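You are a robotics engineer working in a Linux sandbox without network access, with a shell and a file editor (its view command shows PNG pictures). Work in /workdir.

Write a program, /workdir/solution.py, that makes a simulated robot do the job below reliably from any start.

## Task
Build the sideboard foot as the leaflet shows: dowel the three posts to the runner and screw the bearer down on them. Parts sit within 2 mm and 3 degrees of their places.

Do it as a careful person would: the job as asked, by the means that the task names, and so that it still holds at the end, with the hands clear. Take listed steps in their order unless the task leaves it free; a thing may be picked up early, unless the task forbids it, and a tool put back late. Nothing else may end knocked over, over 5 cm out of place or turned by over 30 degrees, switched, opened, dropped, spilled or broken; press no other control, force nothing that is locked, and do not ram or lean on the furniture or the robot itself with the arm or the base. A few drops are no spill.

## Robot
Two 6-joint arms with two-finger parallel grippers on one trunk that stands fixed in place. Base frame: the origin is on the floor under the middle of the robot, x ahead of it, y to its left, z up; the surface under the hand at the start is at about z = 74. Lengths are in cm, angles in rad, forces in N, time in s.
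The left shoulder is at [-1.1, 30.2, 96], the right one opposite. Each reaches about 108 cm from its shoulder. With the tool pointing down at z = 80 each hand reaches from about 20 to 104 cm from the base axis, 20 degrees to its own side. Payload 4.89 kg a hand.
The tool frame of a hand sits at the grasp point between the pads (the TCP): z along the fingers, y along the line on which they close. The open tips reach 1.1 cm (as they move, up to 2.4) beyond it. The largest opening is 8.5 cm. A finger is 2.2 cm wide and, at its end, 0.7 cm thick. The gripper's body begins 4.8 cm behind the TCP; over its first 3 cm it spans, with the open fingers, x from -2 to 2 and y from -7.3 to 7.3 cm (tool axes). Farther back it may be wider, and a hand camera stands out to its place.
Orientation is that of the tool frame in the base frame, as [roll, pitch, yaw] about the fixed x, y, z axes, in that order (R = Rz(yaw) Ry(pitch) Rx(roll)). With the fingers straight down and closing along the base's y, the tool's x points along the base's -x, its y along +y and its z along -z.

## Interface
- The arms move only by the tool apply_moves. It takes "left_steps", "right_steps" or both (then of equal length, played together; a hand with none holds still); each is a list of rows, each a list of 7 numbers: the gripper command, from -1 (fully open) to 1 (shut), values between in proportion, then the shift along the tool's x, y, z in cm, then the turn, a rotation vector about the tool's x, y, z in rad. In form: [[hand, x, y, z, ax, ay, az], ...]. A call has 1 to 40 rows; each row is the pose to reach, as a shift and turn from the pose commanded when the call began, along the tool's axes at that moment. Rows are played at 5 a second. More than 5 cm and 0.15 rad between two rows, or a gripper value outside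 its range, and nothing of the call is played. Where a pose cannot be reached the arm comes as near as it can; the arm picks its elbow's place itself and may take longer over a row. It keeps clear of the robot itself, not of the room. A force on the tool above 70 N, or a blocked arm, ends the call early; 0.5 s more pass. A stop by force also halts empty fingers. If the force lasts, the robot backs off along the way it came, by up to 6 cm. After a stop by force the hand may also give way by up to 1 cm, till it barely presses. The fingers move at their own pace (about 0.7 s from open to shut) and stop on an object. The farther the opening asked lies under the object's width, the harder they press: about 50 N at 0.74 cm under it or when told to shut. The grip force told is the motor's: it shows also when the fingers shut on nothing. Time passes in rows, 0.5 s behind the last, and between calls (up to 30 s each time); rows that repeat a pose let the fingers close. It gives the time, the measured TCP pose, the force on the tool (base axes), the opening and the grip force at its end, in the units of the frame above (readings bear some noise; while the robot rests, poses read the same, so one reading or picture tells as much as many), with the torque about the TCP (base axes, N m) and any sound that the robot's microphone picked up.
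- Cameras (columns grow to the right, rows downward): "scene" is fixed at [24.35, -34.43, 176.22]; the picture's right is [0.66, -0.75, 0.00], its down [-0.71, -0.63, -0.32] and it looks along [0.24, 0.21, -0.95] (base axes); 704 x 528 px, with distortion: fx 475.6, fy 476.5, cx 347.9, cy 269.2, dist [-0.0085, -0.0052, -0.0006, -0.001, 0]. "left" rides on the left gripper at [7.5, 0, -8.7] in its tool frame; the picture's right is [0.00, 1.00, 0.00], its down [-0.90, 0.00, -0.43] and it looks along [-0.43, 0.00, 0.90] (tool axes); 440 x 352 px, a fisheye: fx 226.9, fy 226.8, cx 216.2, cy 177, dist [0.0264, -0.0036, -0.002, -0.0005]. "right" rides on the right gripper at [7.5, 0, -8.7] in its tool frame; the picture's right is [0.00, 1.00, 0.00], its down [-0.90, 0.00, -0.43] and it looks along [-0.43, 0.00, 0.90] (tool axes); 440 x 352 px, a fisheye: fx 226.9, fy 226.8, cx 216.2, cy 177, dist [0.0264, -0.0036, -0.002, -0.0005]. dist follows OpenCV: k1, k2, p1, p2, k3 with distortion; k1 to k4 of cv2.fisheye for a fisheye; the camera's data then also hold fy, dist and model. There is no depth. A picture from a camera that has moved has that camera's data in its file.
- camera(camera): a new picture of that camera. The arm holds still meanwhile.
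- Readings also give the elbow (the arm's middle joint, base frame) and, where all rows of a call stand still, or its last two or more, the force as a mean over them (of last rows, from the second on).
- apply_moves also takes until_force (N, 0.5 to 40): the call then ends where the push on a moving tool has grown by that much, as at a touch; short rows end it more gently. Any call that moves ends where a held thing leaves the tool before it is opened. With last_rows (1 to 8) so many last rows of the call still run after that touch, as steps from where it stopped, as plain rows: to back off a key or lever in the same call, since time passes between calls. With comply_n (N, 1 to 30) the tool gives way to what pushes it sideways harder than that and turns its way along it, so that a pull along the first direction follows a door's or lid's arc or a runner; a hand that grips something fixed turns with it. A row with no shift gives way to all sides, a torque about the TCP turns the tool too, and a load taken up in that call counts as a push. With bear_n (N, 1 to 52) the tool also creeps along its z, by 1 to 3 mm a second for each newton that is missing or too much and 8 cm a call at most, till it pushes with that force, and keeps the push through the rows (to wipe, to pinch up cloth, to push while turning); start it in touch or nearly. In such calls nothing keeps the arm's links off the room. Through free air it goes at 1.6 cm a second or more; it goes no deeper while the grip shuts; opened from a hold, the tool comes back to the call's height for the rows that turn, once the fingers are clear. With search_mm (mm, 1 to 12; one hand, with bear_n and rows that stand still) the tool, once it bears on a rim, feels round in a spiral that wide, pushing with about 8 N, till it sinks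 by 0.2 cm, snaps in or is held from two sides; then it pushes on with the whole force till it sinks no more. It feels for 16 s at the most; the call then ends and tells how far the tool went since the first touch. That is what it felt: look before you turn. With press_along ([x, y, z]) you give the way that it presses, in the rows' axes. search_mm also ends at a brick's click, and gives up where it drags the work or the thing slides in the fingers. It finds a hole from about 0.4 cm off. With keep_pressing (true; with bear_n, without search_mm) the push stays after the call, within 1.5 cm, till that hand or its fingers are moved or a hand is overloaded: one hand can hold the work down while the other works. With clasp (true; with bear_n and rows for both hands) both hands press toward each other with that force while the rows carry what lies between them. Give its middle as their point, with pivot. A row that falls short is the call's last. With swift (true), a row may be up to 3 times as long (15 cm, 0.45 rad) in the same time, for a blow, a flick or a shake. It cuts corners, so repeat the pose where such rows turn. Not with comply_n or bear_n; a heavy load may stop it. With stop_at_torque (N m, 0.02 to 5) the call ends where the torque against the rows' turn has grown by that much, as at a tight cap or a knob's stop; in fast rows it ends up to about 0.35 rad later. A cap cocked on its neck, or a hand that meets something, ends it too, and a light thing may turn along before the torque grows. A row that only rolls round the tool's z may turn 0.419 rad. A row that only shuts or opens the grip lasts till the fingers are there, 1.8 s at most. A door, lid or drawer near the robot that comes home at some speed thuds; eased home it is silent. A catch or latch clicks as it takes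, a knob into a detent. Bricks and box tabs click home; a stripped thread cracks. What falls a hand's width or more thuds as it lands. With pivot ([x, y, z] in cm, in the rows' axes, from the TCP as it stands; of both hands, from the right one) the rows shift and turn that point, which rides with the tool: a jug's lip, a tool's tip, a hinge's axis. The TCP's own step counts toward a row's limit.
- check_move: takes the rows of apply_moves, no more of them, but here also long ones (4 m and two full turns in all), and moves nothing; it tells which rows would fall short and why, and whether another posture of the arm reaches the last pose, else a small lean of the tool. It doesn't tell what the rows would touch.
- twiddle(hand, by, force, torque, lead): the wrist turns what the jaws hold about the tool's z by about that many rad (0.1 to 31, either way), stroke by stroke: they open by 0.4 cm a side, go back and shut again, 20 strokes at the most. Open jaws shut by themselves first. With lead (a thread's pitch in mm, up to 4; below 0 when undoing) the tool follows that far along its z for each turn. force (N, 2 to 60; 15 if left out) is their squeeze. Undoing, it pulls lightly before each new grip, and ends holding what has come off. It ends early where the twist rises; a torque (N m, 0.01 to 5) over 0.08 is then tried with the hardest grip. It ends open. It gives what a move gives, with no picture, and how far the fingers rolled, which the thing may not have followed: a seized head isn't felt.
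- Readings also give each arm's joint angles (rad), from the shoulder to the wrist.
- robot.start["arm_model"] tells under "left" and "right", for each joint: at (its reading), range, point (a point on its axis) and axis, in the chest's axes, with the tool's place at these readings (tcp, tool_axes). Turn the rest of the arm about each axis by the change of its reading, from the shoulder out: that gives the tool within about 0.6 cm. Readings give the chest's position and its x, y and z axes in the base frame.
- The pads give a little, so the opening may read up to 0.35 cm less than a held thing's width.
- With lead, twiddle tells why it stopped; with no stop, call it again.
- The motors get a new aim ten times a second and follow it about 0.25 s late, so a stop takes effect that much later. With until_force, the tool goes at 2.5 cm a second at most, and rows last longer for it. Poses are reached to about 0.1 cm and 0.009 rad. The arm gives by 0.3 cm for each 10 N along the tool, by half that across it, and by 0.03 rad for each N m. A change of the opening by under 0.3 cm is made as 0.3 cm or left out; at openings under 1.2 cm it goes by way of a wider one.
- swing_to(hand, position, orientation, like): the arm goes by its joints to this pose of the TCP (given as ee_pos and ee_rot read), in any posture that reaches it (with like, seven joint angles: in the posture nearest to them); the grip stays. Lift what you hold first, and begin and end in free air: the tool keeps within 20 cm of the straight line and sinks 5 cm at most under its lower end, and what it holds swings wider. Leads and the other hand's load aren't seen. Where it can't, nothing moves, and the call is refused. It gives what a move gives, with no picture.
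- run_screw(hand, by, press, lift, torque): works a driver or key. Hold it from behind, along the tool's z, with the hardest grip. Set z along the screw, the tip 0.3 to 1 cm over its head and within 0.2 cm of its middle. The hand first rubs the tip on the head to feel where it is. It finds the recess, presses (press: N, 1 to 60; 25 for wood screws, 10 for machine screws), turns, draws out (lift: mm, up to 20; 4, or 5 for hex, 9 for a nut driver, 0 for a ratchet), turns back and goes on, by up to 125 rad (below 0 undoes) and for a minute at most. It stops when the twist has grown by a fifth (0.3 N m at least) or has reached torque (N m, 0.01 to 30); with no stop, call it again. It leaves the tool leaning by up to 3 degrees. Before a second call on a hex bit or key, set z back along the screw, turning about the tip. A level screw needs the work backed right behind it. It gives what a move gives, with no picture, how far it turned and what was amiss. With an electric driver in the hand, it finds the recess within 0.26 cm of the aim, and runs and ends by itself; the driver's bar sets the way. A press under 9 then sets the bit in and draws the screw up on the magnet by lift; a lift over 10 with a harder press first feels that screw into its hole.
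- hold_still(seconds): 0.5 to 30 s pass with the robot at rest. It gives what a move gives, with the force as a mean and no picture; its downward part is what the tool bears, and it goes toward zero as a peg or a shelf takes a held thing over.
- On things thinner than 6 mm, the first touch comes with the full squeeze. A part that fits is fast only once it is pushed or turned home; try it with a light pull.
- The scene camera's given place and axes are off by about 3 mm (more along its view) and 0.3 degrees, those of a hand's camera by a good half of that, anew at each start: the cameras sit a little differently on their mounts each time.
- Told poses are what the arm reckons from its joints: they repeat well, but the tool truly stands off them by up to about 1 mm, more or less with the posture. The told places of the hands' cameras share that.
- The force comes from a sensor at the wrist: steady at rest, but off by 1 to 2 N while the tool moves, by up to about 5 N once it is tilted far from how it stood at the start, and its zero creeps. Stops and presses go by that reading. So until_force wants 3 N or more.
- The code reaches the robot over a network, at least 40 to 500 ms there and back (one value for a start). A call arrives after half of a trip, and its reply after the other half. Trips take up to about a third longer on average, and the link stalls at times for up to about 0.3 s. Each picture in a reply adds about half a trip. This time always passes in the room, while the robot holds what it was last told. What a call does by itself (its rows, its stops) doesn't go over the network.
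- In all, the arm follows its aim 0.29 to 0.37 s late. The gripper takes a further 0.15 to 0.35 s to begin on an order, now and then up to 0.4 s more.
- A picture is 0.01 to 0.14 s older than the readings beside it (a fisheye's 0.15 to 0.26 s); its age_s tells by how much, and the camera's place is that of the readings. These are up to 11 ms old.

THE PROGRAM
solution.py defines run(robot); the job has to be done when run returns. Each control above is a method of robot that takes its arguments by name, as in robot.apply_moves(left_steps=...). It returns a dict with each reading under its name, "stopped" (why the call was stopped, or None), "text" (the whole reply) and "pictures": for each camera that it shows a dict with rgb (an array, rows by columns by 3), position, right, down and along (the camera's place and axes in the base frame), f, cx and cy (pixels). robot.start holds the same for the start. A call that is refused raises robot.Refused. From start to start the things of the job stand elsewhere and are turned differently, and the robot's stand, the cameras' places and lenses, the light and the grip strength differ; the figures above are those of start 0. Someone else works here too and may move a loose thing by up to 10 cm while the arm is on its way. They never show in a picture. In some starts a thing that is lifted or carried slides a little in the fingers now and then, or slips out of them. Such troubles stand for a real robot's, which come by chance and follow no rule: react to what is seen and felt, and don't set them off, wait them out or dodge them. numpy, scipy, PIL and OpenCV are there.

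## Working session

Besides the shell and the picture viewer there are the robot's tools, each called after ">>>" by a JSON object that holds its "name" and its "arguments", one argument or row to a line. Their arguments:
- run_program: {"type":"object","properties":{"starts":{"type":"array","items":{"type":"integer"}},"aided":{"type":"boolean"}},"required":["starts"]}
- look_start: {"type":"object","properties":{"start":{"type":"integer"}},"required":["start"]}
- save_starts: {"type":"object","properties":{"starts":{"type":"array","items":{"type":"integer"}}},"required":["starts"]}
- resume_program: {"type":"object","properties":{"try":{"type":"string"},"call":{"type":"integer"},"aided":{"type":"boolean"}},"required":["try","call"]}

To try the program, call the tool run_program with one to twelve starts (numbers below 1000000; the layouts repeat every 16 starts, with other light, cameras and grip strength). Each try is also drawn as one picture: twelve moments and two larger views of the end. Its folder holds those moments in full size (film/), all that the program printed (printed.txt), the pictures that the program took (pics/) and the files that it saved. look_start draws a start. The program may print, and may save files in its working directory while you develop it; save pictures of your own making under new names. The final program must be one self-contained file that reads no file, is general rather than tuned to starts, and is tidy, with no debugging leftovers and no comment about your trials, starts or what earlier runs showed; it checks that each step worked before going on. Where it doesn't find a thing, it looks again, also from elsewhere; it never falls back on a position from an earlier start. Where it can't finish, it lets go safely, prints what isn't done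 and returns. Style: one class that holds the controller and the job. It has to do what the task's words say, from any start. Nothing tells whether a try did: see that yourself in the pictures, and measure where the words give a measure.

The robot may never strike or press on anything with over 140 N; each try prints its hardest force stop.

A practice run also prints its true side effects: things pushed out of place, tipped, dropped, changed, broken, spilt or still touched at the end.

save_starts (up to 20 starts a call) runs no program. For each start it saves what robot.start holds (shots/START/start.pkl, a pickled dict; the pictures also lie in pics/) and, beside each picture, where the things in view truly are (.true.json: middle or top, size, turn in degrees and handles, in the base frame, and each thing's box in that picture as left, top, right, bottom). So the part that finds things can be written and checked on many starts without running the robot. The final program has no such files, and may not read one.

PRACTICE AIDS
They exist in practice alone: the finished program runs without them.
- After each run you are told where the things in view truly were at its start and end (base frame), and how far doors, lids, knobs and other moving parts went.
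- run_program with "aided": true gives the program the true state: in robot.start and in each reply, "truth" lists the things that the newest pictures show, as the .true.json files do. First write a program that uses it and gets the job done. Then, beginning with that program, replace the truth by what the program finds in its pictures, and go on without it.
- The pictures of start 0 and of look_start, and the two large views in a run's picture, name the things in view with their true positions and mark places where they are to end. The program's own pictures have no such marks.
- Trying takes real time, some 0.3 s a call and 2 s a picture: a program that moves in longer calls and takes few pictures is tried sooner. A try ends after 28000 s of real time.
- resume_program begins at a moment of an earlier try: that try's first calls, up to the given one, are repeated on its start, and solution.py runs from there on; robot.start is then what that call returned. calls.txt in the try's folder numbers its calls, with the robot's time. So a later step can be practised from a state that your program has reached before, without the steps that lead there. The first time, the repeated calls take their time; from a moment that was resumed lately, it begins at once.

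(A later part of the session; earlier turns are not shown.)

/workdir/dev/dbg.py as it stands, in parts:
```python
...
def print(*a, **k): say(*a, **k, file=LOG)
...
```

>>> {"name": "run_program", "arguments": {
  "starts": [162,163,164,165,166,167,168,169,170,171,172,173],
  "aided": false
}}

```text
start 162: the program ran to its end; ended at 834 s after 360 calls; force stops 1, the hardest at 70 N; side effects: none; picture: runs/037_start162/film.png
truly, at the start (base frame, cm): foot runner middle [54.4, -9.3, 75.3], turned -78.0 degrees; wide post middle [42.5, 16.7, 77.0], turned 173.0 degrees; narrow post middle [36.2, 13.7, 77.0], turned 161.0 degrees; wide post middle [57.2, 14.2, 77.0], turned 144.0 degrees; foot bearer middle [41.0, -8.0, 74.9], turned -79.0 degrees; wooden dowel middle [40.4, -34.2, 77.8], turned -126.0 degrees; wooden dowel middle [38.7, -36.7, 77.8], turned -126.0 degrees; wood screw middle [36.9, -39.1, 76.6], turned -126.0 degrees; wooden dowel middle [35.1, -41.5, 77.8], turned -126.0 degrees; wood screw middle [42.9, -36.0, 76.6], turned -126.0 degrees; wooden dowel middle [41.1, -38.4, 77.8], turned -126.0 degrees; wooden dowel middle [39.3, -40.9, 77.8], turned -126.0 degrees; wood screw middle [37.6, -43.3, 76.6], turned -126.0 degrees; foot leaflet middle [79.9, 2.8, 87.3], turned -75.0 degrees; cross screwdriver middle [57.4, -43.4, 84.1], turned -124.0 degrees; electric cross screwdriver middle [62.0, -36.4, 89.9], turned -124.0 degrees
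truly, at the end (base frame, cm): foot runner middle [54.6, -8.9, 75.3], turned -78.0 degrees; wide post middle [57.1, -21.2, 79.6], turned -50.0 degrees; narrow post middle [54.6, -8.9, 79.6], turned 137.0 degrees; wide post middle [52.1, 3.3, 79.6], turned 175.0 degrees; foot bearer middle [54.6, -9.0, 83.5], turned -78.0 degrees; cross screwdriver middle [57.3, -43.4, 84.1], turned -124.0 degrees; striped model door middle [48.7, 42.5, 79.5], turned -90.0 degrees; electric cross screwdriver middle [61.8, -36.6, 89.9], turned -124.0 degrees; striped model door middle [52.2, 42.5, 79.5], turned -90.0 degrees; wide back panel middle [55.7, 42.5, 79.5], turned -90.0 degrees; narrow back panel middle [59.2, 42.5, 79.5], turned -90.0 degrees; narrow back panel middle [62.7, 42.5, 79.5], turned -90.0 degrees; way bar (green end pushed in: it drives in; red: o middle [61.5, -36.2, 84.8], slid to 0.5 (shut -0.5, open 0.5); panel holder middle [57.5, 42.5, 75.5], turned -90.0 degrees; wide back panel middle [66.2, 42.5, 79.5], turned -90.0 degrees; model drawer middle [55.0, 54.8, 75.9], turned -90.0 degrees
truly, parts that move: way bar (green end pushed in: it drives in; red: o slides from -5 (shut) to 5 (open) mm: 5 at the start, 5 to 5 on the way, 5 at the end; electric cross screwdriver shaft turns from 0 (shut) to 360 (open) degrees: -0 at the start, -14898 to -0 on the way, -14898 at the end
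The foot is built.

start 163: the program ran to its end; ended at 907 s after 363 calls; force stops 1, the hardest at 70 N; side effects: none; picture: runs/037_start163/film.png
truly, at the start (base frame, cm): foot runner middle [43.1, -3.6, 75.3], turned -92.0 degrees; wide post middle [33.5, 26.8, 77.0], turned 158.0 degrees; narrow post middle [53.1, 19.1, 77.0], turned 120.0 degrees; wide post middle [52.3, 28.2, 77.0], turned 158.0 degrees; foot bearer middle [31.3, -10.3, 74.9], turned -78.0 degrees; wooden dowel middle [32.2, -31.8, 77.8], turned -72.0 degrees; wooden dowel middle [33.2, -34.7, 77.8], turned -72.0 degrees; wood screw middle [34.2, -37.5, 76.6], turned -72.0 degrees; wooden dowel middle [35.1, -40.4, 77.8], turned -72.0 degrees; wood screw middle [35.1, -30.9, 76.6], turned -72.0 degrees; wooden dowel middle [36.0, -33.7, 77.8], turned -72.0 degrees; wooden dowel middle [37.0, -36.6, 77.8], turned -72.0 degrees; wood screw middle [38.0, -39.4, 76.6], turned -72.0 degrees; electric cross screwdriver middle [48.0, -36.9, 89.9], turned -83.0 degrees; cross screwdriver middle [49.2, -45.2, 84.1], turned -83.0 degrees; foot leaflet middle [73.2, 7.9, 87.3], turned -90.0 degrees
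truly, at the end (base frame, cm): foot runner middle [42.9, -3.6, 75.3], turned -92.0 degrees; wide post middle [43.4, 8.9, 79.6], turned 126.0 degrees; narrow post middle [42.9, -3.6, 79.6], turned 142.0 degrees; wide post middle [42.4, -16.1, 79.6], turned -35.0 degrees; foot bearer middle [42.9, -3.6, 83.5], turned -92.0 degrees; cross screwdriver middle [49.1, -45.2, 84.1], turned -82.0 degrees; electric cross screwdriver middle [47.8, -36.9, 89.9], turned -82.0 degrees; striped model door middle [47.3, 47.5, 79.5], turned -90.0 degrees; wide back panel middle [50.8, 47.5, 79.5], turned -90.0 degrees; striped model door middle [43.8, 47.5, 79.5], turned -90.0 degrees; narrow back panel middle [54.3, 47.5, 79.5], turned -90.0 degrees; narrow back panel middle [57.8, 47.5, 79.5], turned -90.0 degrees; way bar (green end pushed in: it drives in; red: o middle [47.4, -36.9, 84.8], slid to 0.5 (shut -0.5, open 0.5); wide back panel middle [61.3, 47.5, 79.5], turned -90.0 degrees; panel holder middle [52.5, 47.5, 75.5], turned -90.0 degrees; electric cross screwdriver shaft middle [48.0, -36.9, 79.5], turned to -15744.8 degrees (shut 0.0, open 360.0)
truly, parts that move: way bar (green end pushed in: it drives in; red: o slides from -5 (shut) to 5 (open) mm: 5 at the start, 5 to 5 on the way, 5 at the end; electric cross screwdriver shaft turns from 0 (shut) to 360 (open) degrees: -0 at the start, -15744.8 to 0.3 on the way, -15744.8 at the end
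The foot is built.

start 164: the program ran to its end; ended at 987 s after 451 calls; force stops 1, the hardest at 70 N; side effects: none; picture: runs/037_start164/film.png
truly, at the start (base frame, cm): foot runner middle [46.2, -6.7, 75.3], turned -103.0 degrees; wide post middle [40.2, 26.0, 77.0], turned 147.0 degrees; narrow post middle [30.0, 14.4, 77.0], turned 133.0 degrees; wide post middle [62.8, 15.2, 77.0], turned 167.0 degrees; foot bearer middle [27.5, -17.3, 74.9], turned -92.0 degrees; wooden dowel middle [39.5, -32.5, 77.8], turned -62.0 degrees; wooden dowel middle [40.9, -35.2, 77.8], turned -62.0 degrees; wood screw middle [42.4, -37.8, 76.6], turned -62.0 degrees; wooden dowel middle [43.7, -40.5, 77.8], turned -62.0 degrees; wood screw middle [42.2, -31.1, 76.6], turned -62.0 degrees; wooden dowel middle [43.6, -33.8, 77.8], turned -62.0 degrees; wooden dowel middle [45.0, -36.4, 77.8], turned -62.0 degrees; wood screw middle [46.4, -39.1, 76.6], turned -62.0 degrees; cross screwdriver middle [61.1, -33.7, 84.1], turned -101.0 degrees; electric cross screwdriver middle [62.5, -25.4, 89.9], turned -101.0 degrees; way bar (green end pushed in: it drives in; red: o middle [62.1, -25.4, 84.8], slid to 0.5 (shut -0.5, open 0.5)
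truly, at the end (base frame, cm): foot runner middle [46.1, -6.6, 75.3], turned -102.0 degrees; wide post middle [43.4, -18.8, 79.6], turned -154.0 degrees; narrow post middle [46.1, -6.6, 79.6], turned -153.0 degrees; wide post middle [48.8, 5.6, 79.6], turned -20.0 degrees; foot bearer middle [46.1, -6.6, 83.5], turned 78.0 degrees; striped model door middle [47.2, 42.5, 79.5], turned -90.0 degrees; wide back panel middle [50.7, 42.5, 79.5], turned -90.0 degrees; striped model door middle [43.7, 42.5, 79.5], turned -90.0 degrees; narrow back panel middle [54.2, 42.5, 79.5], turned -90.0 degrees; narrow back panel middle [57.7, 42.5, 79.5], turned -90.0 degrees; wide back panel middle [61.2, 42.5, 79.5], turned -90.0 degrees; panel holder middle [52.5, 42.5, 75.5], turned -90.0 degrees; cross screwdriver middle [61.1, -33.7, 84.1], turned -101.0 degrees; model drawer middle [50.0, 54.8, 75.9], turned -90.0 degrees; electric cross screwdriver middle [62.7, -25.4, 89.9], turned -101.0 degrees; way bar (green end pushed in: it drives in; red: o middle [62.2, -25.3, 84.8], slid to 0.5 (shut -0.5, open 0.5)
truly, parts that move: way bar (green end pushed in: it drives in; red: o slides from -5 (shut) to 5 (open) mm: 5 at the start, 5 to 5 on the way, 5 at the end; electric cross screwdriver shaft turns from 0 (shut) to 360 (open) degrees: -0 at the start, -15105.9 to -0 on the way, -15105.9 at the end
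The bearer has slipped out of the fingers.
The foot is built.

start 165: the program ran to its end; ended at 1210 s after 364 calls; force stops 0; side effects: foot drivers power is still touched; picture: runs/037_start165/film.png
truly, at the start (base frame, cm): foot runner middle [49.8, -6.0, 75.3], turned -94.0 degrees; wide post middle [42.8, 24.5, 77.0], turned 179.0 degrees; narrow post middle [56.9, 23.7, 77.0], turned -178.0 degrees; wide post middle [67.6, 11.7, 77.0], turned 158.0 degrees; foot bearer middle [37.3, -2.6, 74.9], turned -79.0 degrees; wooden dowel middle [33.8, -32.1, 77.8], turned -85.0 degrees; wooden dowel middle [34.1, -35.1, 77.8], turned -85.0 degrees; wood screw middle [34.4, -38.1, 76.6], turned -85.0 degrees; wooden dowel middle [34.6, -41.1, 77.8], turned -85.0 degrees; wood screw middle [36.9, -31.9, 76.6], turned -85.0 degrees; wooden dowel middle [37.1, -34.9, 77.8], turned -85.0 degrees; wooden dowel middle [37.3, -37.8, 77.8], turned -85.0 degrees; wood screw middle [37.6, -40.8, 76.6], turned -85.0 degrees; cross screwdriver middle [50.3, -44.4, 84.1], turned -114.0 degrees; electric cross screwdriver middle [53.7, -36.7, 89.9], turned -114.0 degrees; way bar (green end pushed in: it drives in; red: o middle [53.3, -36.5, 84.8], slid to 0.5 (shut -0.5, open 0.5)
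truly, at the end (base frame, cm): foot runner middle [49.8, -5.9, 75.3], turned -93.0 degrees; wide post middle [49.1, -18.4, 79.6], turned -122.0 degrees; narrow post middle [49.8, -5.9, 79.6], turned 172.0 degrees; wide post middle [50.4, 6.6, 79.6], turned -137.0 degrees; foot bearer middle [48.4, -5.9, 83.5], turned -86.0 degrees; wood screw middle [53.8, -36.7, 78.5], turned 146.0 degrees; wood screw middle [49.1, -18.4, 82.2], turned -89.0 degrees; wood screw middle [37.7, -40.8, 76.6], turned -85.0 degrees; electric cross screwdriver middle [53.6, -36.7, 98.1], turned -114.0 degrees; way bar (green end pushed in: it drives in; red: o middle [52.8, -37.3, 93.1], slid to 0.5 (shut -0.5, open 0.5); electric cross screwdriver shaft middle [52.9, -38.3, 87.8], turned to -22947.9 degrees (shut 0.0, open 360.0); cross screwdriver middle [50.3, -44.4, 84.1], turned -114.0 degrees; tool block middle [52.0, -40.6, 77.5], turned -114.0 degrees; striped model door middle [48.7, 42.5, 79.5], turned -90.0 degrees; striped model door middle [52.2, 42.5, 79.5], turned -90.0 degrees; wide back panel middle [55.7, 42.5, 79.5], turned -90.0 degrees
truly, parts that move: way bar (green end pushed in: it drives in; red: o slides from -5 (shut) to 5 (open) mm: 5 at the start, 5 to 5 on the way, 5 at the end; electric cross screwdriver shaft turns from 0 (shut) to 360 (open) degrees: -0 at the start, -22947.9 to 0.1 on the way, -22947.9 at the end
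Stopped: the screw does not go home. Not done: drive the left screw; drive the middle screw; put the driver back; check the foot.
The right hand could not be cleared properly.

start 166: the program ran to its end; ended at 770 s after 349 calls; force stops 0; side effects: none; picture: runs/037_start166/film.png
truly, at the start (base frame, cm): foot runner middle [49.5, -1.3, 75.3], turned -87.0 degrees; wide post middle [30.9, 25.4, 77.0], turned -166.0 degrees; narrow post middle [41.7, 15.8, 77.0], turned 145.0 degrees; wide post middle [56.5, 22.8, 77.0], turned -152.0 degrees; foot bearer middle [29.8, -4.4, 74.9], turned -84.0 degrees; wooden dowel middle [36.8, -28.1, 77.8], turned -121.0 degrees; wooden dowel middle [35.2, -30.7, 77.8], turned -121.0 degrees; wood screw middle [33.7, -33.3, 76.6], turned -121.0 degrees; wooden dowel middle [32.1, -35.8, 77.8], turned -121.0 degrees; wood screw middle [39.4, -29.7, 76.6], turned -121.0 degrees; wooden dowel middle [37.8, -32.2, 77.8], turned -121.0 degrees; wooden dowel middle [36.3, -34.8, 77.8], turned -121.0 degrees; wood screw middle [34.7, -37.4, 76.6], turned -121.0 degrees; cross screwdriver middle [62.0, -35.3, 84.1], turned -81.0 degrees; electric cross screwdriver middle [60.5, -27.0, 89.9], turned -81.0 degrees; way bar (green end pushed in: it drives in; red: o middle [60.1, -27.1, 84.8], slid to 0.5 (shut -0.5, open 0.5)
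truly, at the end (base frame, cm): foot runner middle [49.0, -1.6, 75.3], turned -87.0 degrees; wide post middle [49.6, -14.1, 79.6], turned -69.0 degrees; narrow post middle [49.0, -1.6, 79.6], turned -13.0 degrees; wide post middle [48.4, 10.9, 79.6], turned -167.0 degrees; foot bearer middle [49.0, -1.6, 83.5], turned -87.0 degrees; striped model door middle [47.2, 47.5, 79.5], turned -90.0 degrees; wide back panel middle [50.7, 47.5, 79.5], turned -90.0 degrees; striped model door middle [43.7, 47.5, 79.5], turned -90.0 degrees; narrow back panel middle [54.2, 47.5, 79.5], turned -90.0 degrees; narrow back panel middle [57.7, 47.5, 79.5], turned -90.0 degrees; wide back panel middle [61.2, 47.5, 79.5], turned -90.0 degrees; cross screwdriver middle [61.9, -35.3, 84.1], turned -81.0 degrees; panel holder middle [52.5, 47.5, 75.5], turned -90.0 degrees; electric cross screwdriver middle [60.5, -26.9, 89.9], turned -81.0 degrees; model drawer middle [50.0, 59.8, 75.9], turned -90.0 degrees; way bar (green end pushed in: it drives in; red: o middle [60.0, -27.1, 84.8], slid to 0.5 (shut -0.5, open 0.5)
truly, parts that move: way bar (green end pushed in: it drives in; red: o slides from -5 (shut) to 5 (open) mm: 5 at the start, 5 to 5 on the way, 5 at the end; electric cross screwdriver shaft turns from 0 (shut) to 360 (open) degrees: -0 at the start, -14525.2 to -0 on the way, -14525.2 at the end
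The foot is built.

start 167: the program ran to its end; ended at 828 s after 355 calls; force stops 1, the hardest at 75 N; side effects: none; picture: runs/037_start167/film.png
truly, at the start (base frame, cm): foot runner middle [47.6, -8.2, 75.3], turned -75.0 degrees; wide post middle [34.4, 21.4, 77.0], turned -168.0 degrees; narrow post middle [43.9, 14.4, 77.0], turned 174.0 degrees; wide post middle [50.7, 24.5, 77.0], turned 170.0 degrees; foot bearer middle [33.5, -1.7, 74.9], turned -83.0 degrees; wooden dowel middle [32.5, -25.8, 77.8], turned -97.0 degrees; wooden dowel middle [32.2, -28.8, 77.8], turned -97.0 degrees; wood screw middle [31.9, -31.8, 76.6], turned -97.0 degrees; wooden dowel middle [31.5, -34.7, 77.8], turned -97.0 degrees; wood screw middle [35.5, -26.2, 76.6], turned -97.0 degrees; wooden dowel middle [35.2, -29.1, 77.8], turned -97.0 degrees; wooden dowel middle [34.8, -32.1, 77.8], turned -97.0 degrees; wood screw middle [34.5, -35.1, 76.6], turned -97.0 degrees; electric cross screwdriver middle [44.5, -34.6, 89.9], turned -73.0 degrees; cross screwdriver middle [47.1, -42.6, 84.1], turned -73.0 degrees; way bar (green end pushed in: it drives in; red: o middle [44.1, -34.8, 84.8], slid to 0.5 (shut -0.5, open 0.5)
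truly, at the end (base frame, cm): foot runner middle [47.6, -8.0, 75.3], turned -76.0 degrees; wide post middle [44.5, 4.1, 79.6], turned 137.0 degrees; narrow post middle [47.6, -8.0, 79.6], turned -22.0 degrees; wide post middle [50.7, -20.1, 79.6], turned -53.0 degrees; foot bearer middle [47.6, -8.0, 83.5], turned -76.0 degrees; cross screwdriver middle [47.1, -42.6, 84.1], turned -73.0 degrees; striped model door middle [47.2, 47.5, 79.5], turned -90.0 degrees; wide back panel middle [50.7, 47.5, 79.5], turned -90.0 degrees; electric cross screwdriver middle [44.8, -34.5, 89.9], turned -73.0 degrees; striped model door middle [43.7, 47.5, 79.5], turned -90.0 degrees; narrow back panel middle [54.2, 47.5, 79.5], turned -90.0 degrees; narrow back panel middle [57.7, 47.5, 79.5], turned -90.0 degrees; wide back panel middle [61.2, 47.5, 79.5], turned -90.0 degrees; panel holder middle [52.5, 47.5, 75.5], turned -90.0 degrees; way bar (green end pushed in: it drives in; red: o middle [44.3, -34.7, 84.9], slid to 0.5 (shut -0.5, open 0.5); model drawer middle [50.0, 59.8, 75.9], turned -90.0 degrees
truly, parts that move: way bar (green end pushed in: it drives in; red: o slides from -5 (shut) to 5 (open) mm: 5 at the start, 5 to 5 on the way, 5 at the end; electric cross screwdriver shaft turns from 0 (shut) to 360 (open) degrees: -0 at the start, -14841.4 to 0.1 on the way, -14841.4 at the end
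The foot is built.

start 168: the program ran to its end; ended at 1171 s after 474 calls; force stops 3, the hardest at 70 N; side effects: none; picture: runs/037_start168/film.png
truly, at the start (base frame, cm): foot runner middle [47.9, -4.4, 75.3], turned -89.0 degrees; wide post middle [32.7, 19.2, 77.0], turned -172.0 degrees; narrow post middle [47.1, 21.4, 77.0], turned 156.0 degrees; wide post middle [39.6, 17.6, 77.0], turned 169.0 degrees; foot bearer middle [31.6, -5.7, 74.9], turned -86.0 degrees; wooden dowel middle [37.3, -31.3, 77.8], turned -82.0 degrees; wooden dowel middle [37.7, -34.3, 77.8], turned -82.0 degrees; wood screw middle [38.1, -37.3, 76.6], turned -82.0 degrees; wooden dowel middle [38.5, -40.2, 77.8], turned -82.0 degrees; wood screw middle [40.3, -30.9, 76.6], turned -82.0 degrees; wooden dowel middle [40.7, -33.9, 77.8], turned -82.0 degrees; wooden dowel middle [41.1, -36.8, 77.8], turned -82.0 degrees; wood screw middle [41.5, -39.8, 76.6], turned -82.0 degrees; electric cross screwdriver middle [57.7, -19.9, 89.9], turned -76.0 degrees; way bar (green end pushed in: it drives in; red: o middle [57.3, -20.1, 84.8], slid to 0.5 (shut -0.5, open 0.5); electric cross screwdriver shaft middle [57.8, -19.9, 79.5], turned to -0.0 degrees (shut 0.0, open 360.0)
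truly, at the end (base frame, cm): foot runner middle [47.7, -4.7, 75.3], turned -88.0 degrees; wide post middle [48.0, -17.1, 79.6], turned -52.0 degrees; narrow post middle [47.7, -4.7, 79.6], turned -96.0 degrees; wide post middle [47.3, 7.8, 79.6], turned -162.0 degrees; foot bearer middle [47.7, -4.7, 83.5], turned -88.0 degrees; striped model door middle [47.2, 47.5, 79.5], turned -90.0 degrees; wide back panel middle [50.7, 47.5, 79.5], turned -90.0 degrees; striped model door middle [43.7, 47.5, 79.5], turned -90.0 degrees; narrow back panel middle [54.2, 47.5, 79.5], turned -90.0 degrees; narrow back panel middle [57.7, 47.5, 79.5], turned -90.0 degrees; wide back panel middle [61.2, 47.5, 79.5], turned -90.0 degrees; panel holder middle [52.5, 47.5, 75.5], turned -90.0 degrees; cross screwdriver middle [59.9, -28.1, 84.1], turned -75.0 degrees; model drawer middle [50.0, 59.8, 75.9], turned -90.0 degrees; electric cross screwdriver middle [57.9, -20.1, 89.9], turned -75.0 degrees; screw stand middle [39.4, -35.5, 75.9], turned -83.0 degrees
truly, parts that move: way bar (green end pushed in: it drives in; red: o slides from -5 (shut) to 5 (open) mm: 5 at the start, 5 to 5 on the way, 5 at the end; electric cross screwdriver shaft turns from 0 (shut) to 360 (open) degrees: -0 at the start, -15195.6 to -0 on the way, -15195.6 at the end
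The bearer has slipped out of the fingers.
The foot is built.

start 169: the program ran to its end; ended at 801 s after 351 calls; force stops 2, the hardest at 70 N; side effects: none; picture: runs/037_start169/film.png
truly, at the start (base frame, cm): foot runner middle [42.9, -5.2, 75.3], turned -90.0 degrees; wide post middle [40.7, 17.4, 77.0], turned 167.0 degrees; narrow post middle [33.6, 18.7, 77.0], turned 146.0 degrees; wide post middle [49.9, 27.1, 77.0], turned 173.0 degrees; foot bearer middle [31.5, -1.7, 74.9], turned -86.0 degrees; wooden dowel middle [35.3, -26.9, 77.8], turned -88.0 degrees; wooden dowel middle [35.4, -29.9, 77.8], turned -88.0 degrees; wood screw middle [35.5, -32.9, 76.6], turned -88.0 degrees; wooden dowel middle [35.5, -35.9, 77.8], turned -88.0 degrees; wood screw middle [38.3, -26.9, 76.6], turned -88.0 degrees; wooden dowel middle [38.4, -29.8, 77.8], turned -88.0 degrees; wooden dowel middle [38.5, -32.8, 77.8], turned -88.0 degrees; wood screw middle [38.6, -35.8, 76.6], turned -88.0 degrees; electric cross screwdriver middle [56.8, -31.0, 89.9], turned -75.0 degrees; cross screwdriver middle [59.0, -39.1, 84.1], turned -75.0 degrees; foot leaflet middle [70.9, 7.6, 87.3], turned -91.0 degrees
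truly, at the end (base frame, cm): foot runner middle [42.8, -5.0, 75.3], turned -90.0 degrees; wide post middle [42.7, 7.5, 79.6], turned -165.0 degrees; narrow post middle [42.8, -5.0, 79.6], turned -140.0 degrees; wide post middle [42.9, -17.5, 79.6], turned -29.0 degrees; foot bearer middle [42.8, -5.0, 83.5], turned -89.0 degrees; striped model door middle [47.2, 47.5, 79.5], turned -90.0 degrees; wide back panel middle [50.7, 47.5, 79.5], turned -90.0 degrees; striped model door middle [43.7, 47.5, 79.5], turned -90.0 degrees; cross screwdriver middle [59.0, -39.1, 84.1], turned -75.0 degrees; narrow back panel middle [54.2, 47.5, 79.5], turned -90.0 degrees; narrow back panel middle [57.7, 47.5, 79.5], turned -90.0 degrees; electric cross screwdriver middle [57.0, -30.9, 89.9], turned -74.0 degrees; wide back panel middle [61.2, 47.5, 79.5], turned -90.0 degrees; panel holder middle [52.5, 47.5, 75.5], turned -90.0 degrees; way bar (green end pushed in: it drives in; red: o middle [56.4, -31.1, 84.9], slid to 0.5 (shut -0.5, open 0.5); tool block middle [57.9, -35.1, 77.5], turned -75.0 degrees
truly, parts that move: way bar (green end pushed in: it drives in; red: o slides from -5 (shut) to 5 (open) mm: 5 at the start, 5 to 5 on the way, 5 at the end; electric cross screwdriver shaft turns from 0 (shut) to 360 (open) degrees: -0 at the start, -15189.6 to 0.1 on the way, -15189.6 at the end
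The foot is built.

start 170: the program ran to its end; ended at 880 s after 374 calls; force stops 0; side effects: none; picture: runs/037_start170/film.png
truly, at the start (base frame, cm): foot runner middle [47.8, -1.4, 75.3], turned -91.0 degrees; wide post middle [36.8, 26.7, 77.0], turned 151.0 degrees; narrow post middle [50.4, 25.3, 77.0], turned 122.0 degrees; wide post middle [59.4, 12.4, 77.0], turned 148.0 degrees; foot bearer middle [33.4, 0.6, 74.9], turned -114.0 degrees; wooden dowel middle [37.2, -20.9, 77.8], turned -91.0 degrees; wooden dowel middle [37.2, -23.9, 77.8], turned -91.0 degrees; wood screw middle [37.2, -27.0, 76.6], turned -91.0 degrees; wooden dowel middle [37.1, -29.9, 77.8], turned -91.0 degrees; wood screw middle [40.2, -21.0, 76.6], turned -91.0 degrees; wooden dowel middle [40.2, -24.0, 77.8], turned -91.0 degrees; wooden dowel middle [40.2, -27.0, 77.8], turned -91.0 degrees; wood screw middle [40.2, -30.0, 76.6], turned -91.0 degrees; cross screwdriver middle [62.6, -35.7, 84.1], turned -95.0 degrees; electric cross screwdriver middle [63.2, -27.4, 89.9], turned -95.0 degrees; way bar (green end pushed in: it drives in; red: o middle [62.8, -27.3, 84.8], slid to 0.5 (shut -0.5, open 0.5)
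truly, at the end (base frame, cm): foot runner middle [47.5, -1.4, 75.3], turned -91.0 degrees; wide post middle [47.3, -13.9, 79.6], turned -22.0 degrees; narrow post middle [47.5, -1.4, 79.6], turned 83.0 degrees; wide post middle [47.7, 11.1, 79.6], turned 137.0 degrees; foot bearer middle [47.5, -1.4, 83.5], turned -91.0 degrees; striped model door middle [47.2, 47.5, 79.5], turned -90.0 degrees; wide back panel middle [50.7, 47.5, 79.5], turned -90.0 degrees; striped model door middle [43.7, 47.5, 79.5], turned -90.0 degrees; narrow back panel middle [54.2, 47.5, 79.5], turned -90.0 degrees; narrow back panel middle [57.7, 47.5, 79.5], turned -90.0 degrees; wide back panel middle [61.2, 47.5, 79.5], turned -90.0 degrees; cross screwdriver middle [62.5, -35.7, 84.1], turned -95.0 degrees; panel holder middle [52.5, 47.5, 75.5], turned -90.0 degrees; electric cross screwdriver middle [63.5, -27.7, 89.9], turned -95.0 degrees; way bar (green end pushed in: it drives in; red: o middle [62.9, -27.5, 84.9], slid to 0.5 (shut -0.5, open 0.5); tool block middle [62.9, -31.6, 77.5], turned -95.0 degrees
truly, parts that move: way bar (green end pushed in: it drives in; red: o slides from -5 (shut) to 5 (open) mm: 5 at the start, 5 to 5 on the way, 5 at the end; electric cross screwdriver shaft turns from 0 (shut) to 360 (open) degrees: -0 at the start, -15726.3 to -0 on the way, -15726.3 at the end
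The foot is built.

start 171: the program ran to its end; ended at 808 s after 371 calls; force stops 1, the hardest at 70 N; side effects: none; picture: runs/037_start171/film.png
truly, at the start (base frame, cm): foot runner middle [43.6, -7.1, 75.3], turned -89.0 degrees; wide post middle [28.9, 25.5, 77.0], turned -156.0 degrees; narrow post middle [47.4, 24.4, 77.0], turned 137.0 degrees; wide post middle [54.8, 14.4, 77.0], turned 164.0 degrees; foot bearer middle [27.5, -6.0, 74.9], turned -90.0 degrees; wooden dowel middle [30.9, -33.4, 77.8], turned -63.0 degrees; wooden dowel middle [32.3, -36.1, 77.8], turned -63.0 degrees; wood screw middle [33.7, -38.8, 76.6], turned -63.0 degrees; wooden dowel middle [34.9, -41.5, 77.8], turned -63.0 degrees; wood screw middle [33.7, -32.1, 76.6], turned -63.0 degrees; wooden dowel middle [34.9, -34.8, 77.8], turned -63.0 degrees; wooden dowel middle [36.3, -37.4, 77.8], turned -63.0 degrees; wood screw middle [37.7, -40.1, 76.6], turned -63.0 degrees; foot leaflet middle [77.7, 4.8, 87.3], turned -78.0 degrees; cross screwdriver middle [57.7, -38.6, 84.1], turned -90.0 degrees; electric cross screwdriver middle [57.6, -30.2, 89.9], turned -90.0 degrees
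truly, at the end (base frame, cm): foot runner middle [43.7, -6.9, 75.3], turned -89.0 degrees; wide post middle [43.8, -19.4, 79.6], turned -26.0 degrees; narrow post middle [43.7, -6.9, 79.6], turned -10.0 degrees; wide post middle [43.5, 5.6, 79.6], turned 170.0 degrees; foot bearer middle [43.7, -6.9, 83.5], turned -89.0 degrees; striped model door middle [47.2, 47.5, 79.5], turned -90.0 degrees; wide back panel middle [50.7, 47.5, 79.5], turned -90.0 degrees; striped model door middle [43.7, 47.5, 79.5], turned -90.0 degrees; cross screwdriver middle [57.7, -38.6, 84.1], turned -90.0 degrees; narrow back panel middle [54.2, 47.5, 79.5], turned -90.0 degrees; narrow back panel middle [57.7, 47.5, 79.5], turned -90.0 degrees; electric cross screwdriver middle [57.6, -30.1, 89.9], turned -90.0 degrees; wide back panel middle [61.2, 47.5, 79.5], turned -90.0 degrees; panel holder middle [52.5, 47.5, 75.5], turned -90.0 degrees; way bar (green end pushed in: it drives in; red: o middle [57.1, -30.1, 84.8], slid to 0.5 (shut -0.5, open 0.5); model drawer middle [50.0, 59.8, 75.9], turned -90.0 degrees
truly, parts that move: way bar (green end pushed in: it drives in; red: o slides from -5 (shut) to 5 (open) mm: 5 at the start, 5 to 5 on the way, 5 at the end; electric cross screwdriver shaft turns from 0 (shut) to 360 (open) degrees: -0 at the start, -14221.5 to 0.1 on the way, -14221.5 at the end
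The foot is built.

start 172: the program ran to its end; ended at 914 s after 367 calls; force stops 1, the hardest at 70 N; side effects: none; picture: runs/037_start172/film.png
truly, at the start (base frame, cm): foot runner middle [56.1, -17.6, 75.3], turned -100.0 degrees; wide post middle [46.5, 15.3, 77.0], turned -177.0 degrees; narrow post middle [54.4, 18.5, 77.0], turned 138.0 degrees; wide post middle [62.3, 11.7, 77.0], turned 175.0 degrees; foot bearer middle [41.4, -10.1, 74.9], turned -74.0 degrees; wooden dowel middle [44.9, -43.2, 77.8], turned -122.0 degrees; wooden dowel middle [43.3, -45.8, 77.8], turned -122.0 degrees; wood screw middle [41.7, -48.4, 76.6], turned -122.0 degrees; wooden dowel middle [40.1, -50.9, 77.8], turned -122.0 degrees; wood screw middle [47.4, -44.8, 76.6], turned -122.0 degrees; wooden dowel middle [45.8, -47.4, 77.8], turned -122.0 degrees; wooden dowel middle [44.2, -49.9, 77.8], turned -122.0 degrees; wood screw middle [42.7, -52.5, 76.6], turned -122.0 degrees; screw stand middle [43.7, -47.8, 75.9], turned -122.0 degrees; foot leaflet middle [82.4, -1.4, 87.3], turned -87.0 degrees; electric cross screwdriver middle [69.6, -38.4, 89.9], turned -85.0 degrees
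truly, at the end (base frame, cm): foot runner middle [56.2, -17.4, 75.3], turned -99.0 degrees; wide post middle [54.1, -29.8, 79.6], turned -65.0 degrees; narrow post middle [56.2, -17.4, 79.6], turned 7.0 degrees; wide post middle [58.2, -5.1, 79.6], turned 122.0 degrees; foot bearer middle [56.2, -17.5, 83.5], turned -99.0 degrees; striped model door middle [53.8, 37.5, 79.5], turned -90.0 degrees; striped model door middle [57.3, 37.5, 79.5], turned -90.0 degrees; electric cross screwdriver middle [69.5, -38.3, 89.9], turned -85.0 degrees; wide back panel middle [60.8, 37.5, 79.5], turned -90.0 degrees; cross screwdriver middle [70.4, -46.7, 84.1], turned -84.0 degrees; narrow back panel middle [64.3, 37.5, 79.5], turned -90.0 degrees; narrow back panel middle [67.8, 37.5, 79.5], turned -90.0 degrees; way bar (green end pushed in: it drives in; red: o middle [69.1, -38.4, 84.8], slid to 0.5 (shut -0.5, open 0.5); model drawer middle [60.0, 49.8, 75.9], turned -90.0 degrees; panel holder middle [62.5, 37.5, 75.5], turned -90.0 degrees; screw stand middle [43.8, -47.9, 75.9], turned -122.0 degrees
truly, parts that move: way bar (green end pushed in: it drives in; red: o slides from -5 (shut) to 5 (open) mm: 5 at the start, 5 to 5 on the way, 5 at the end; electric cross screwdriver shaft turns from 0 (shut) to 360 (open) degrees: -0 at the start, -14907.4 to -0 on the way, -14907.4 at the end
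The foot is built.

start 173: the program ran to its end; ended at 1015 s after 373 calls; force stops 0; side effects: none; picture: runs/037_start173/film.png
truly, at the start (base frame, cm): foot runner middle [54.6, -14.4, 75.3], turned -72.0 degrees; wide post middle [40.3, 16.0, 77.0], turned 179.0 degrees; narrow post middle [47.9, 14.4, 77.0], turned 131.0 degrees; wide post middle [70.2, 13.4, 77.0], turned 154.0 degrees; foot bearer middle [38.9, -9.7, 74.9], turned -80.0 degrees; wooden dowel middle [32.7, -36.3, 77.8], turned -94.0 degrees; wooden dowel middle [32.5, -39.3, 77.8], turned -94.0 degrees; wood screw middle [32.3, -42.3, 76.6], turned -94.0 degrees; wooden dowel middle [32.0, -45.2, 77.8], turned -94.0 degrees; wood screw middle [35.7, -36.5, 76.6], turned -94.0 degrees; wooden dowel middle [35.4, -39.4, 77.8], turned -94.0 degrees; wooden dowel middle [35.2, -42.4, 77.8], turned -94.0 degrees; wood screw middle [35.1, -45.4, 76.6], turned -94.0 degrees; electric cross screwdriver middle [55.7, -42.8, 89.9], turned -65.0 degrees; cross screwdriver middle [59.3, -50.4, 84.1], turned -65.0 degrees; way bar (green end pushed in: it drives in; red: o middle [55.3, -43.0, 84.8], slid to 0.5 (shut -0.5, open 0.5)
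truly, at the end (base frame, cm): foot runner middle [54.1, -13.9, 75.3], turned -72.0 degrees; wide post middle [50.1, -2.1, 79.6], turned -165.0 degrees; narrow post middle [54.1, -13.9, 79.6], turned -22.0 degrees; wide post middle [58.0, -25.8, 79.6], turned 8.0 degrees; foot bearer middle [54.1, -14.0, 83.5], turned -72.0 degrees; wood screw middle [58.0, -25.8, 82.2], turned -179.0 degrees; wood screw middle [54.1, -13.9, 82.2], turned -136.0 degrees; electric cross screwdriver middle [55.8, -42.6, 89.9], turned -65.0 degrees; cross screwdriver middle [59.3, -50.4, 84.1], turned -65.0 degrees; striped model door middle [48.7, 37.5, 79.5], turned -90.0 degrees; way bar (green end pushed in: it drives in; red: o middle [55.3, -42.9, 84.9], slid to 0.5 (shut -0.5, open 0.5); striped model door middle [52.2, 37.5, 79.5], turned -90.0 degrees; wide back panel middle [55.7, 37.5, 79.5], turned -90.0 degrees; narrow back panel middle [59.2, 37.5, 79.5], turned -90.0 degrees; narrow back panel middle [62.7, 37.5, 79.5], turned -90.0 degrees; panel holder middle [57.5, 37.5, 75.5], turned -90.0 degrees
truly, parts that move: way bar (green end pushed in: it drives in; red: o slides from -5 (shut) to 5 (open) mm: 5 at the start, 5 to 5 on the way, 5 at the end; electric cross screwdriver shaft turns from 0 (shut) to 360 (open) degrees: -0 at the start, -14901.8 to -0 on the way, -14901.8 at the end
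The foot is built.
```

```bash
cd /workdir; ls runs/037_start165 runs/037_start165/film; ls runs/037_start165/pics | grep png | tr '\n' ' '; cat runs/037_start165/printed.txt; wc runs/037_start165/calls.txt; sed -n '225,370p' runs/037_start165/calls.txt | cut -c1-220
```

```text
runs/037_start165:
calls.txt
film
film.png
pics
printed.txt
solution.py

runs/037_start165/film:
00_0s.png
01_34s.png
02_81s.png
03_108s.png
04_154s.png
05_194s.png
06_278s.png
07_344s.png
08_475s.png
09_709s.png
10_1078s.png
11_1210s.png
000_left.png 000_right.png 000_scene.png 003_left.png 004_right.png 007_left.png 008_right.png 010_left.png 011_right.png 015_left.png 018_left.png 021_left.png 023_left.png 026_left.png 028_left.png 031_left.png 033_left.png 037_right.png 040_right.png 043_right.png 045_right.png 048_right.png 051_right.png 053_right.png 055_right.png 059_right.png 068_right.png 084_right.png 093_right.png 112_left.png 120_left.png 121_left.png 126_left.png 140_right.png 148_right.png 164_left.png 171_left.png 172_left.png 175_left.png 188_right.png 198_right.png 214_right.png 222_right.png 237_left.png 244_left.png 245_left.png 252_left.png 264_left.png 266_left.png 272_left.png 282_left.png 286_right.png 288_right.png 292_right.png 295_right.png 306_right.png 308_right.png 314_right.png 317_right.png 319_right.png 321_right.png 323_right.png 325_right.png 327_right.png 332_right.png 335_right.png 337_right.png 347_right.png 349_right.png 354_right.png 357_right.png 363_right.png 366_right.png 371_right.png 374_right.png 379_right.png 382_right.png 387_right.png 390_right.png 395_right.png 400_right.png 405_right.png 410_right.png Stopped: the screw does not go home. Not done: drive the left screw; drive the middle screw; put the driver back; check the foot.
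The right hand could not be cleared properly.
 364 1456 8189 runs/037_start165/calls.txt
225 436.8 s apply_moves
226 437.1 s camera
227 439.5 s apply_moves
228 439.7 s camera
229 444.5 s apply_moves
230 447.6 s apply_moves
231 448.9 s apply_moves
232 451.0 s apply_moves
233 451.2 s camera
234 452.5 s apply_moves
235 453.8 s apply_moves
236 455.9 s apply_moves
237 457.9 s apply_moves
238 459.2 s apply_moves
239 462.1 s apply_moves
240 464.2 s apply_moves
241 465.7 s apply_moves
242 470.1 s apply_moves
243 470.3 s camera
244 475.0 s apply_moves
245 477.7 s apply_moves
246 478.0 s camera
247 482.3 s apply_moves
248 482.6 s camera
249 484.5 s apply_moves
250 487.6 s apply_moves
251 489.9 s apply_moves
252 490.2 s camera
253 492.8 s apply_moves
254 496.9 s apply_moves
255 497.2 s camera
256 498.7 s apply_moves
257 500.4 s apply_moves
258 502.3 s apply_moves
259 503.6 s apply_moves
260 546.8 s run_screw
261 548.9 s apply_moves
262 550.2 s apply_moves
263 553.9 s apply_moves
264 554.1 s camera
265 557.3 s apply_moves
266 557.5 s camera
267 559.7 s apply_moves
268 561.6 s apply_moves
269 562.9 s apply_moves
270 641.0 s run_screw
271 641.2 s camera
272 642.7 s apply_moves
273 644.6 s apply_moves
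274 644.8 s camera
275 647.2 s apply_moves
276 647.5 s camera
277 649.7 s apply_moves
278 650.0 s camera
279 652.3 s apply_moves
280 652.5 s camera
281 654.7 s apply_moves
282 655.0 s camera
283 658.5 s apply_moves
284 658.8 s camera
285 660.9 s apply_moves
286 662.9 s apply_moves
287 708.8 s run_screw
288 709.1 s camera
289 710.7 s apply_moves
290 712.6 s apply_moves
291 712.9 s camera
292 716.3 s apply_moves
293 716.6 s camera
294 718.1 s apply_moves
295 719.8 s apply_moves
296 721.8 s apply_moves
297 723.1 s apply_moves
298 793.7 s run_screw
299 795.9 s apply_moves
300 797.2 s apply_moves
301 800.7 s apply_moves
302 800.9 s camera
303 805.2 s apply_moves
304 805.5 s camera
305 807.7 s apply_moves
306 809.6 s apply_moves
307 867.4 s run_screw
308 867.6 s camera
309 869.3 s apply_moves
310 871.2 s apply_moves
311 871.5 s camera
312 873.6 s apply_moves
313 875.6 s apply_moves
314 876.9 s apply_moves
315 953.3 s run_screw
316 953.6 s camera
317 955.2 s apply_moves
318 957.1 s apply_moves
319 957.4 s camera
320 959.6 s apply_moves
321 961.5 s apply_moves
322 1008.2 s run_screw
323 1008.5 s camera
324 1010.1 s apply_moves
325 1012.1 s apply_moves
326 1012.3 s camera
327 1014.5 s apply_moves
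328 1016.4 s apply_moves
329 1078.2 s run_screw
330 1078.5 s camera
331 1079.8 s apply_moves
332 1081.9 s apply_moves
333 1082.2 s camera
334 1084.3 s apply_moves
335 1086.3 s apply_moves
336 1164.9 s run_screw
337 1165.1 s camera
338 1166.8 s apply_moves
339 1170.9 s apply_moves
340 1171.2 s camera
341 1173.5 s apply_moves
342 1175.6 s apply_moves
343 1176.9 s apply_moves
344 1179.0 s apply_moves
345 1179.3 s camera
346 1181.6 s apply_moves
347 1183.7 s apply_moves
348 1185.0 s apply_moves
349 1187.1 s apply_moves
350 1187.4 s camera
351 1189.7 s apply_moves
352 1191.9 s apply_moves
353 1193.2 s apply_moves
354 1195.3 s apply_moves
355 1195.5 s camera
356 1197.9 s apply_moves
357 1199.8 s apply_moves
358 1201.2 s apply_moves
359 1203.3 s apply_moves
360 1203.5 s camera
361 1205.9 s apply_moves
362 1207.6 s apply_moves
363 1209.0 s apply_moves
364 1210.3 s apply_moves
```

View /workdir/runs/037_start165/film.png

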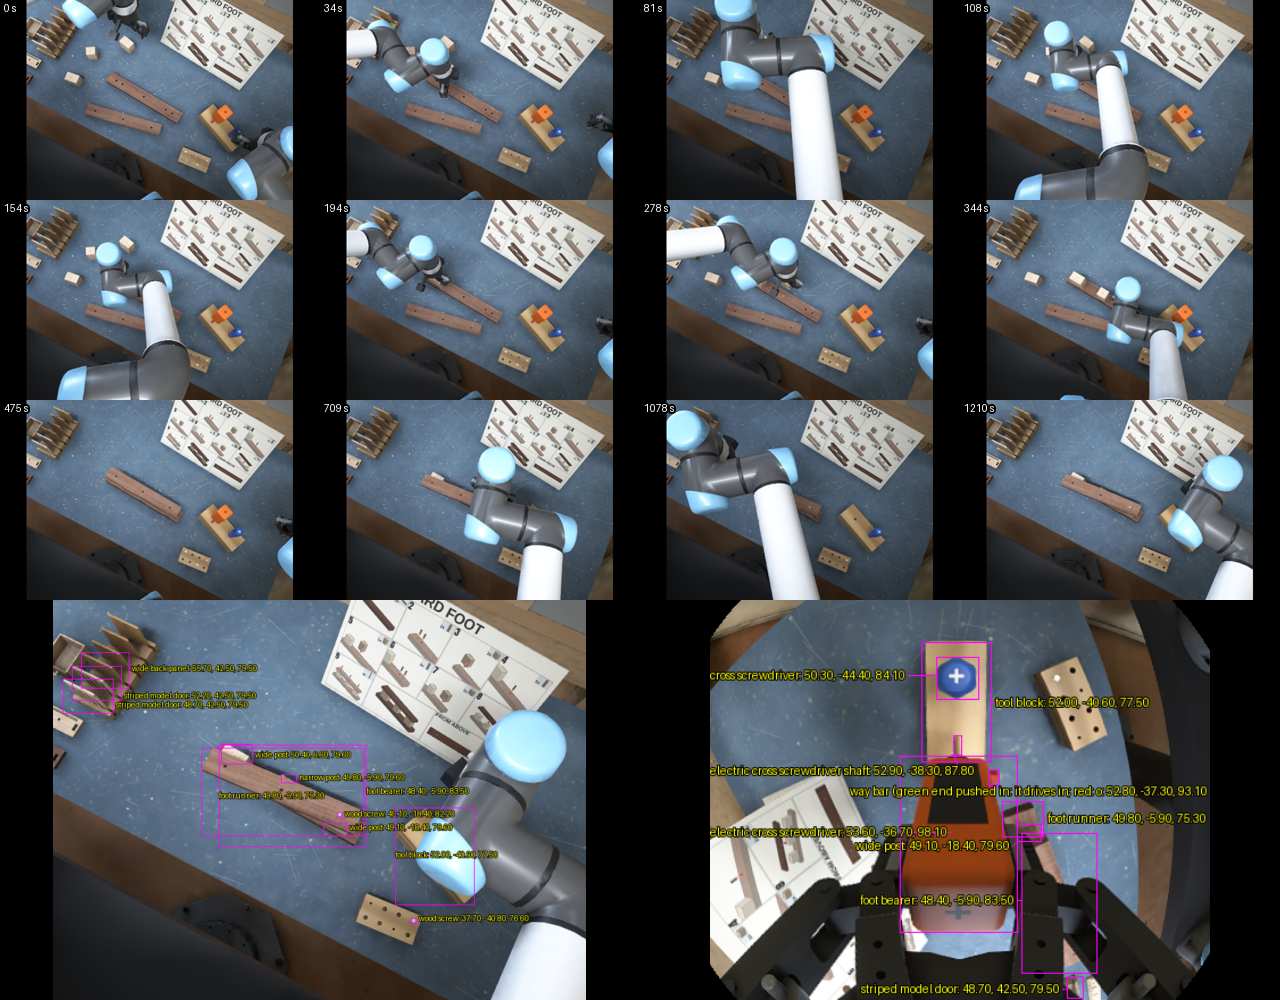

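```bash
cd /workdir; python3 - <<'EOF'
import cv2, numpy as np, glob, json
fs=sorted(glob.glob('runs/037_start165/pics/*_right.png'))
fs=[f for f in fs if 290<=int(f.split('/')[-1][:3])<=366]
ims=[]
for f in fs:
    im=cv2.imread(f); cv2.putText(im,f.split('/')[-1][:3],(5,20),0,0.7,(0,255,255),2); ims.append(im)
while len(ims)%4: ims.append(ims[0]*0)
cv2.imwrite('pics/a.png',np.vstack([np.hstack(ims[i:i+4]) for i in range(0,len(ims),4)]))
print(len(fs)); print(open(fs[2].replace('.png','.json')).read())
EOF
```

```text
20
{"position": [34.12, -31.77, 113.53], "right": [-0.002, 1.0, -0.0028], "down": [0.8997, 0.0031, 0.4364], "along": [0.4365, -0.0016, -0.8997], "f": 226.9, "cx": 216.2, "cy": 177.0, "fy": 226.8, "dist": [0.0264, -0.0036, -0.002, -0.0005], "model": "fisheye", "age_s": 0.191}
```

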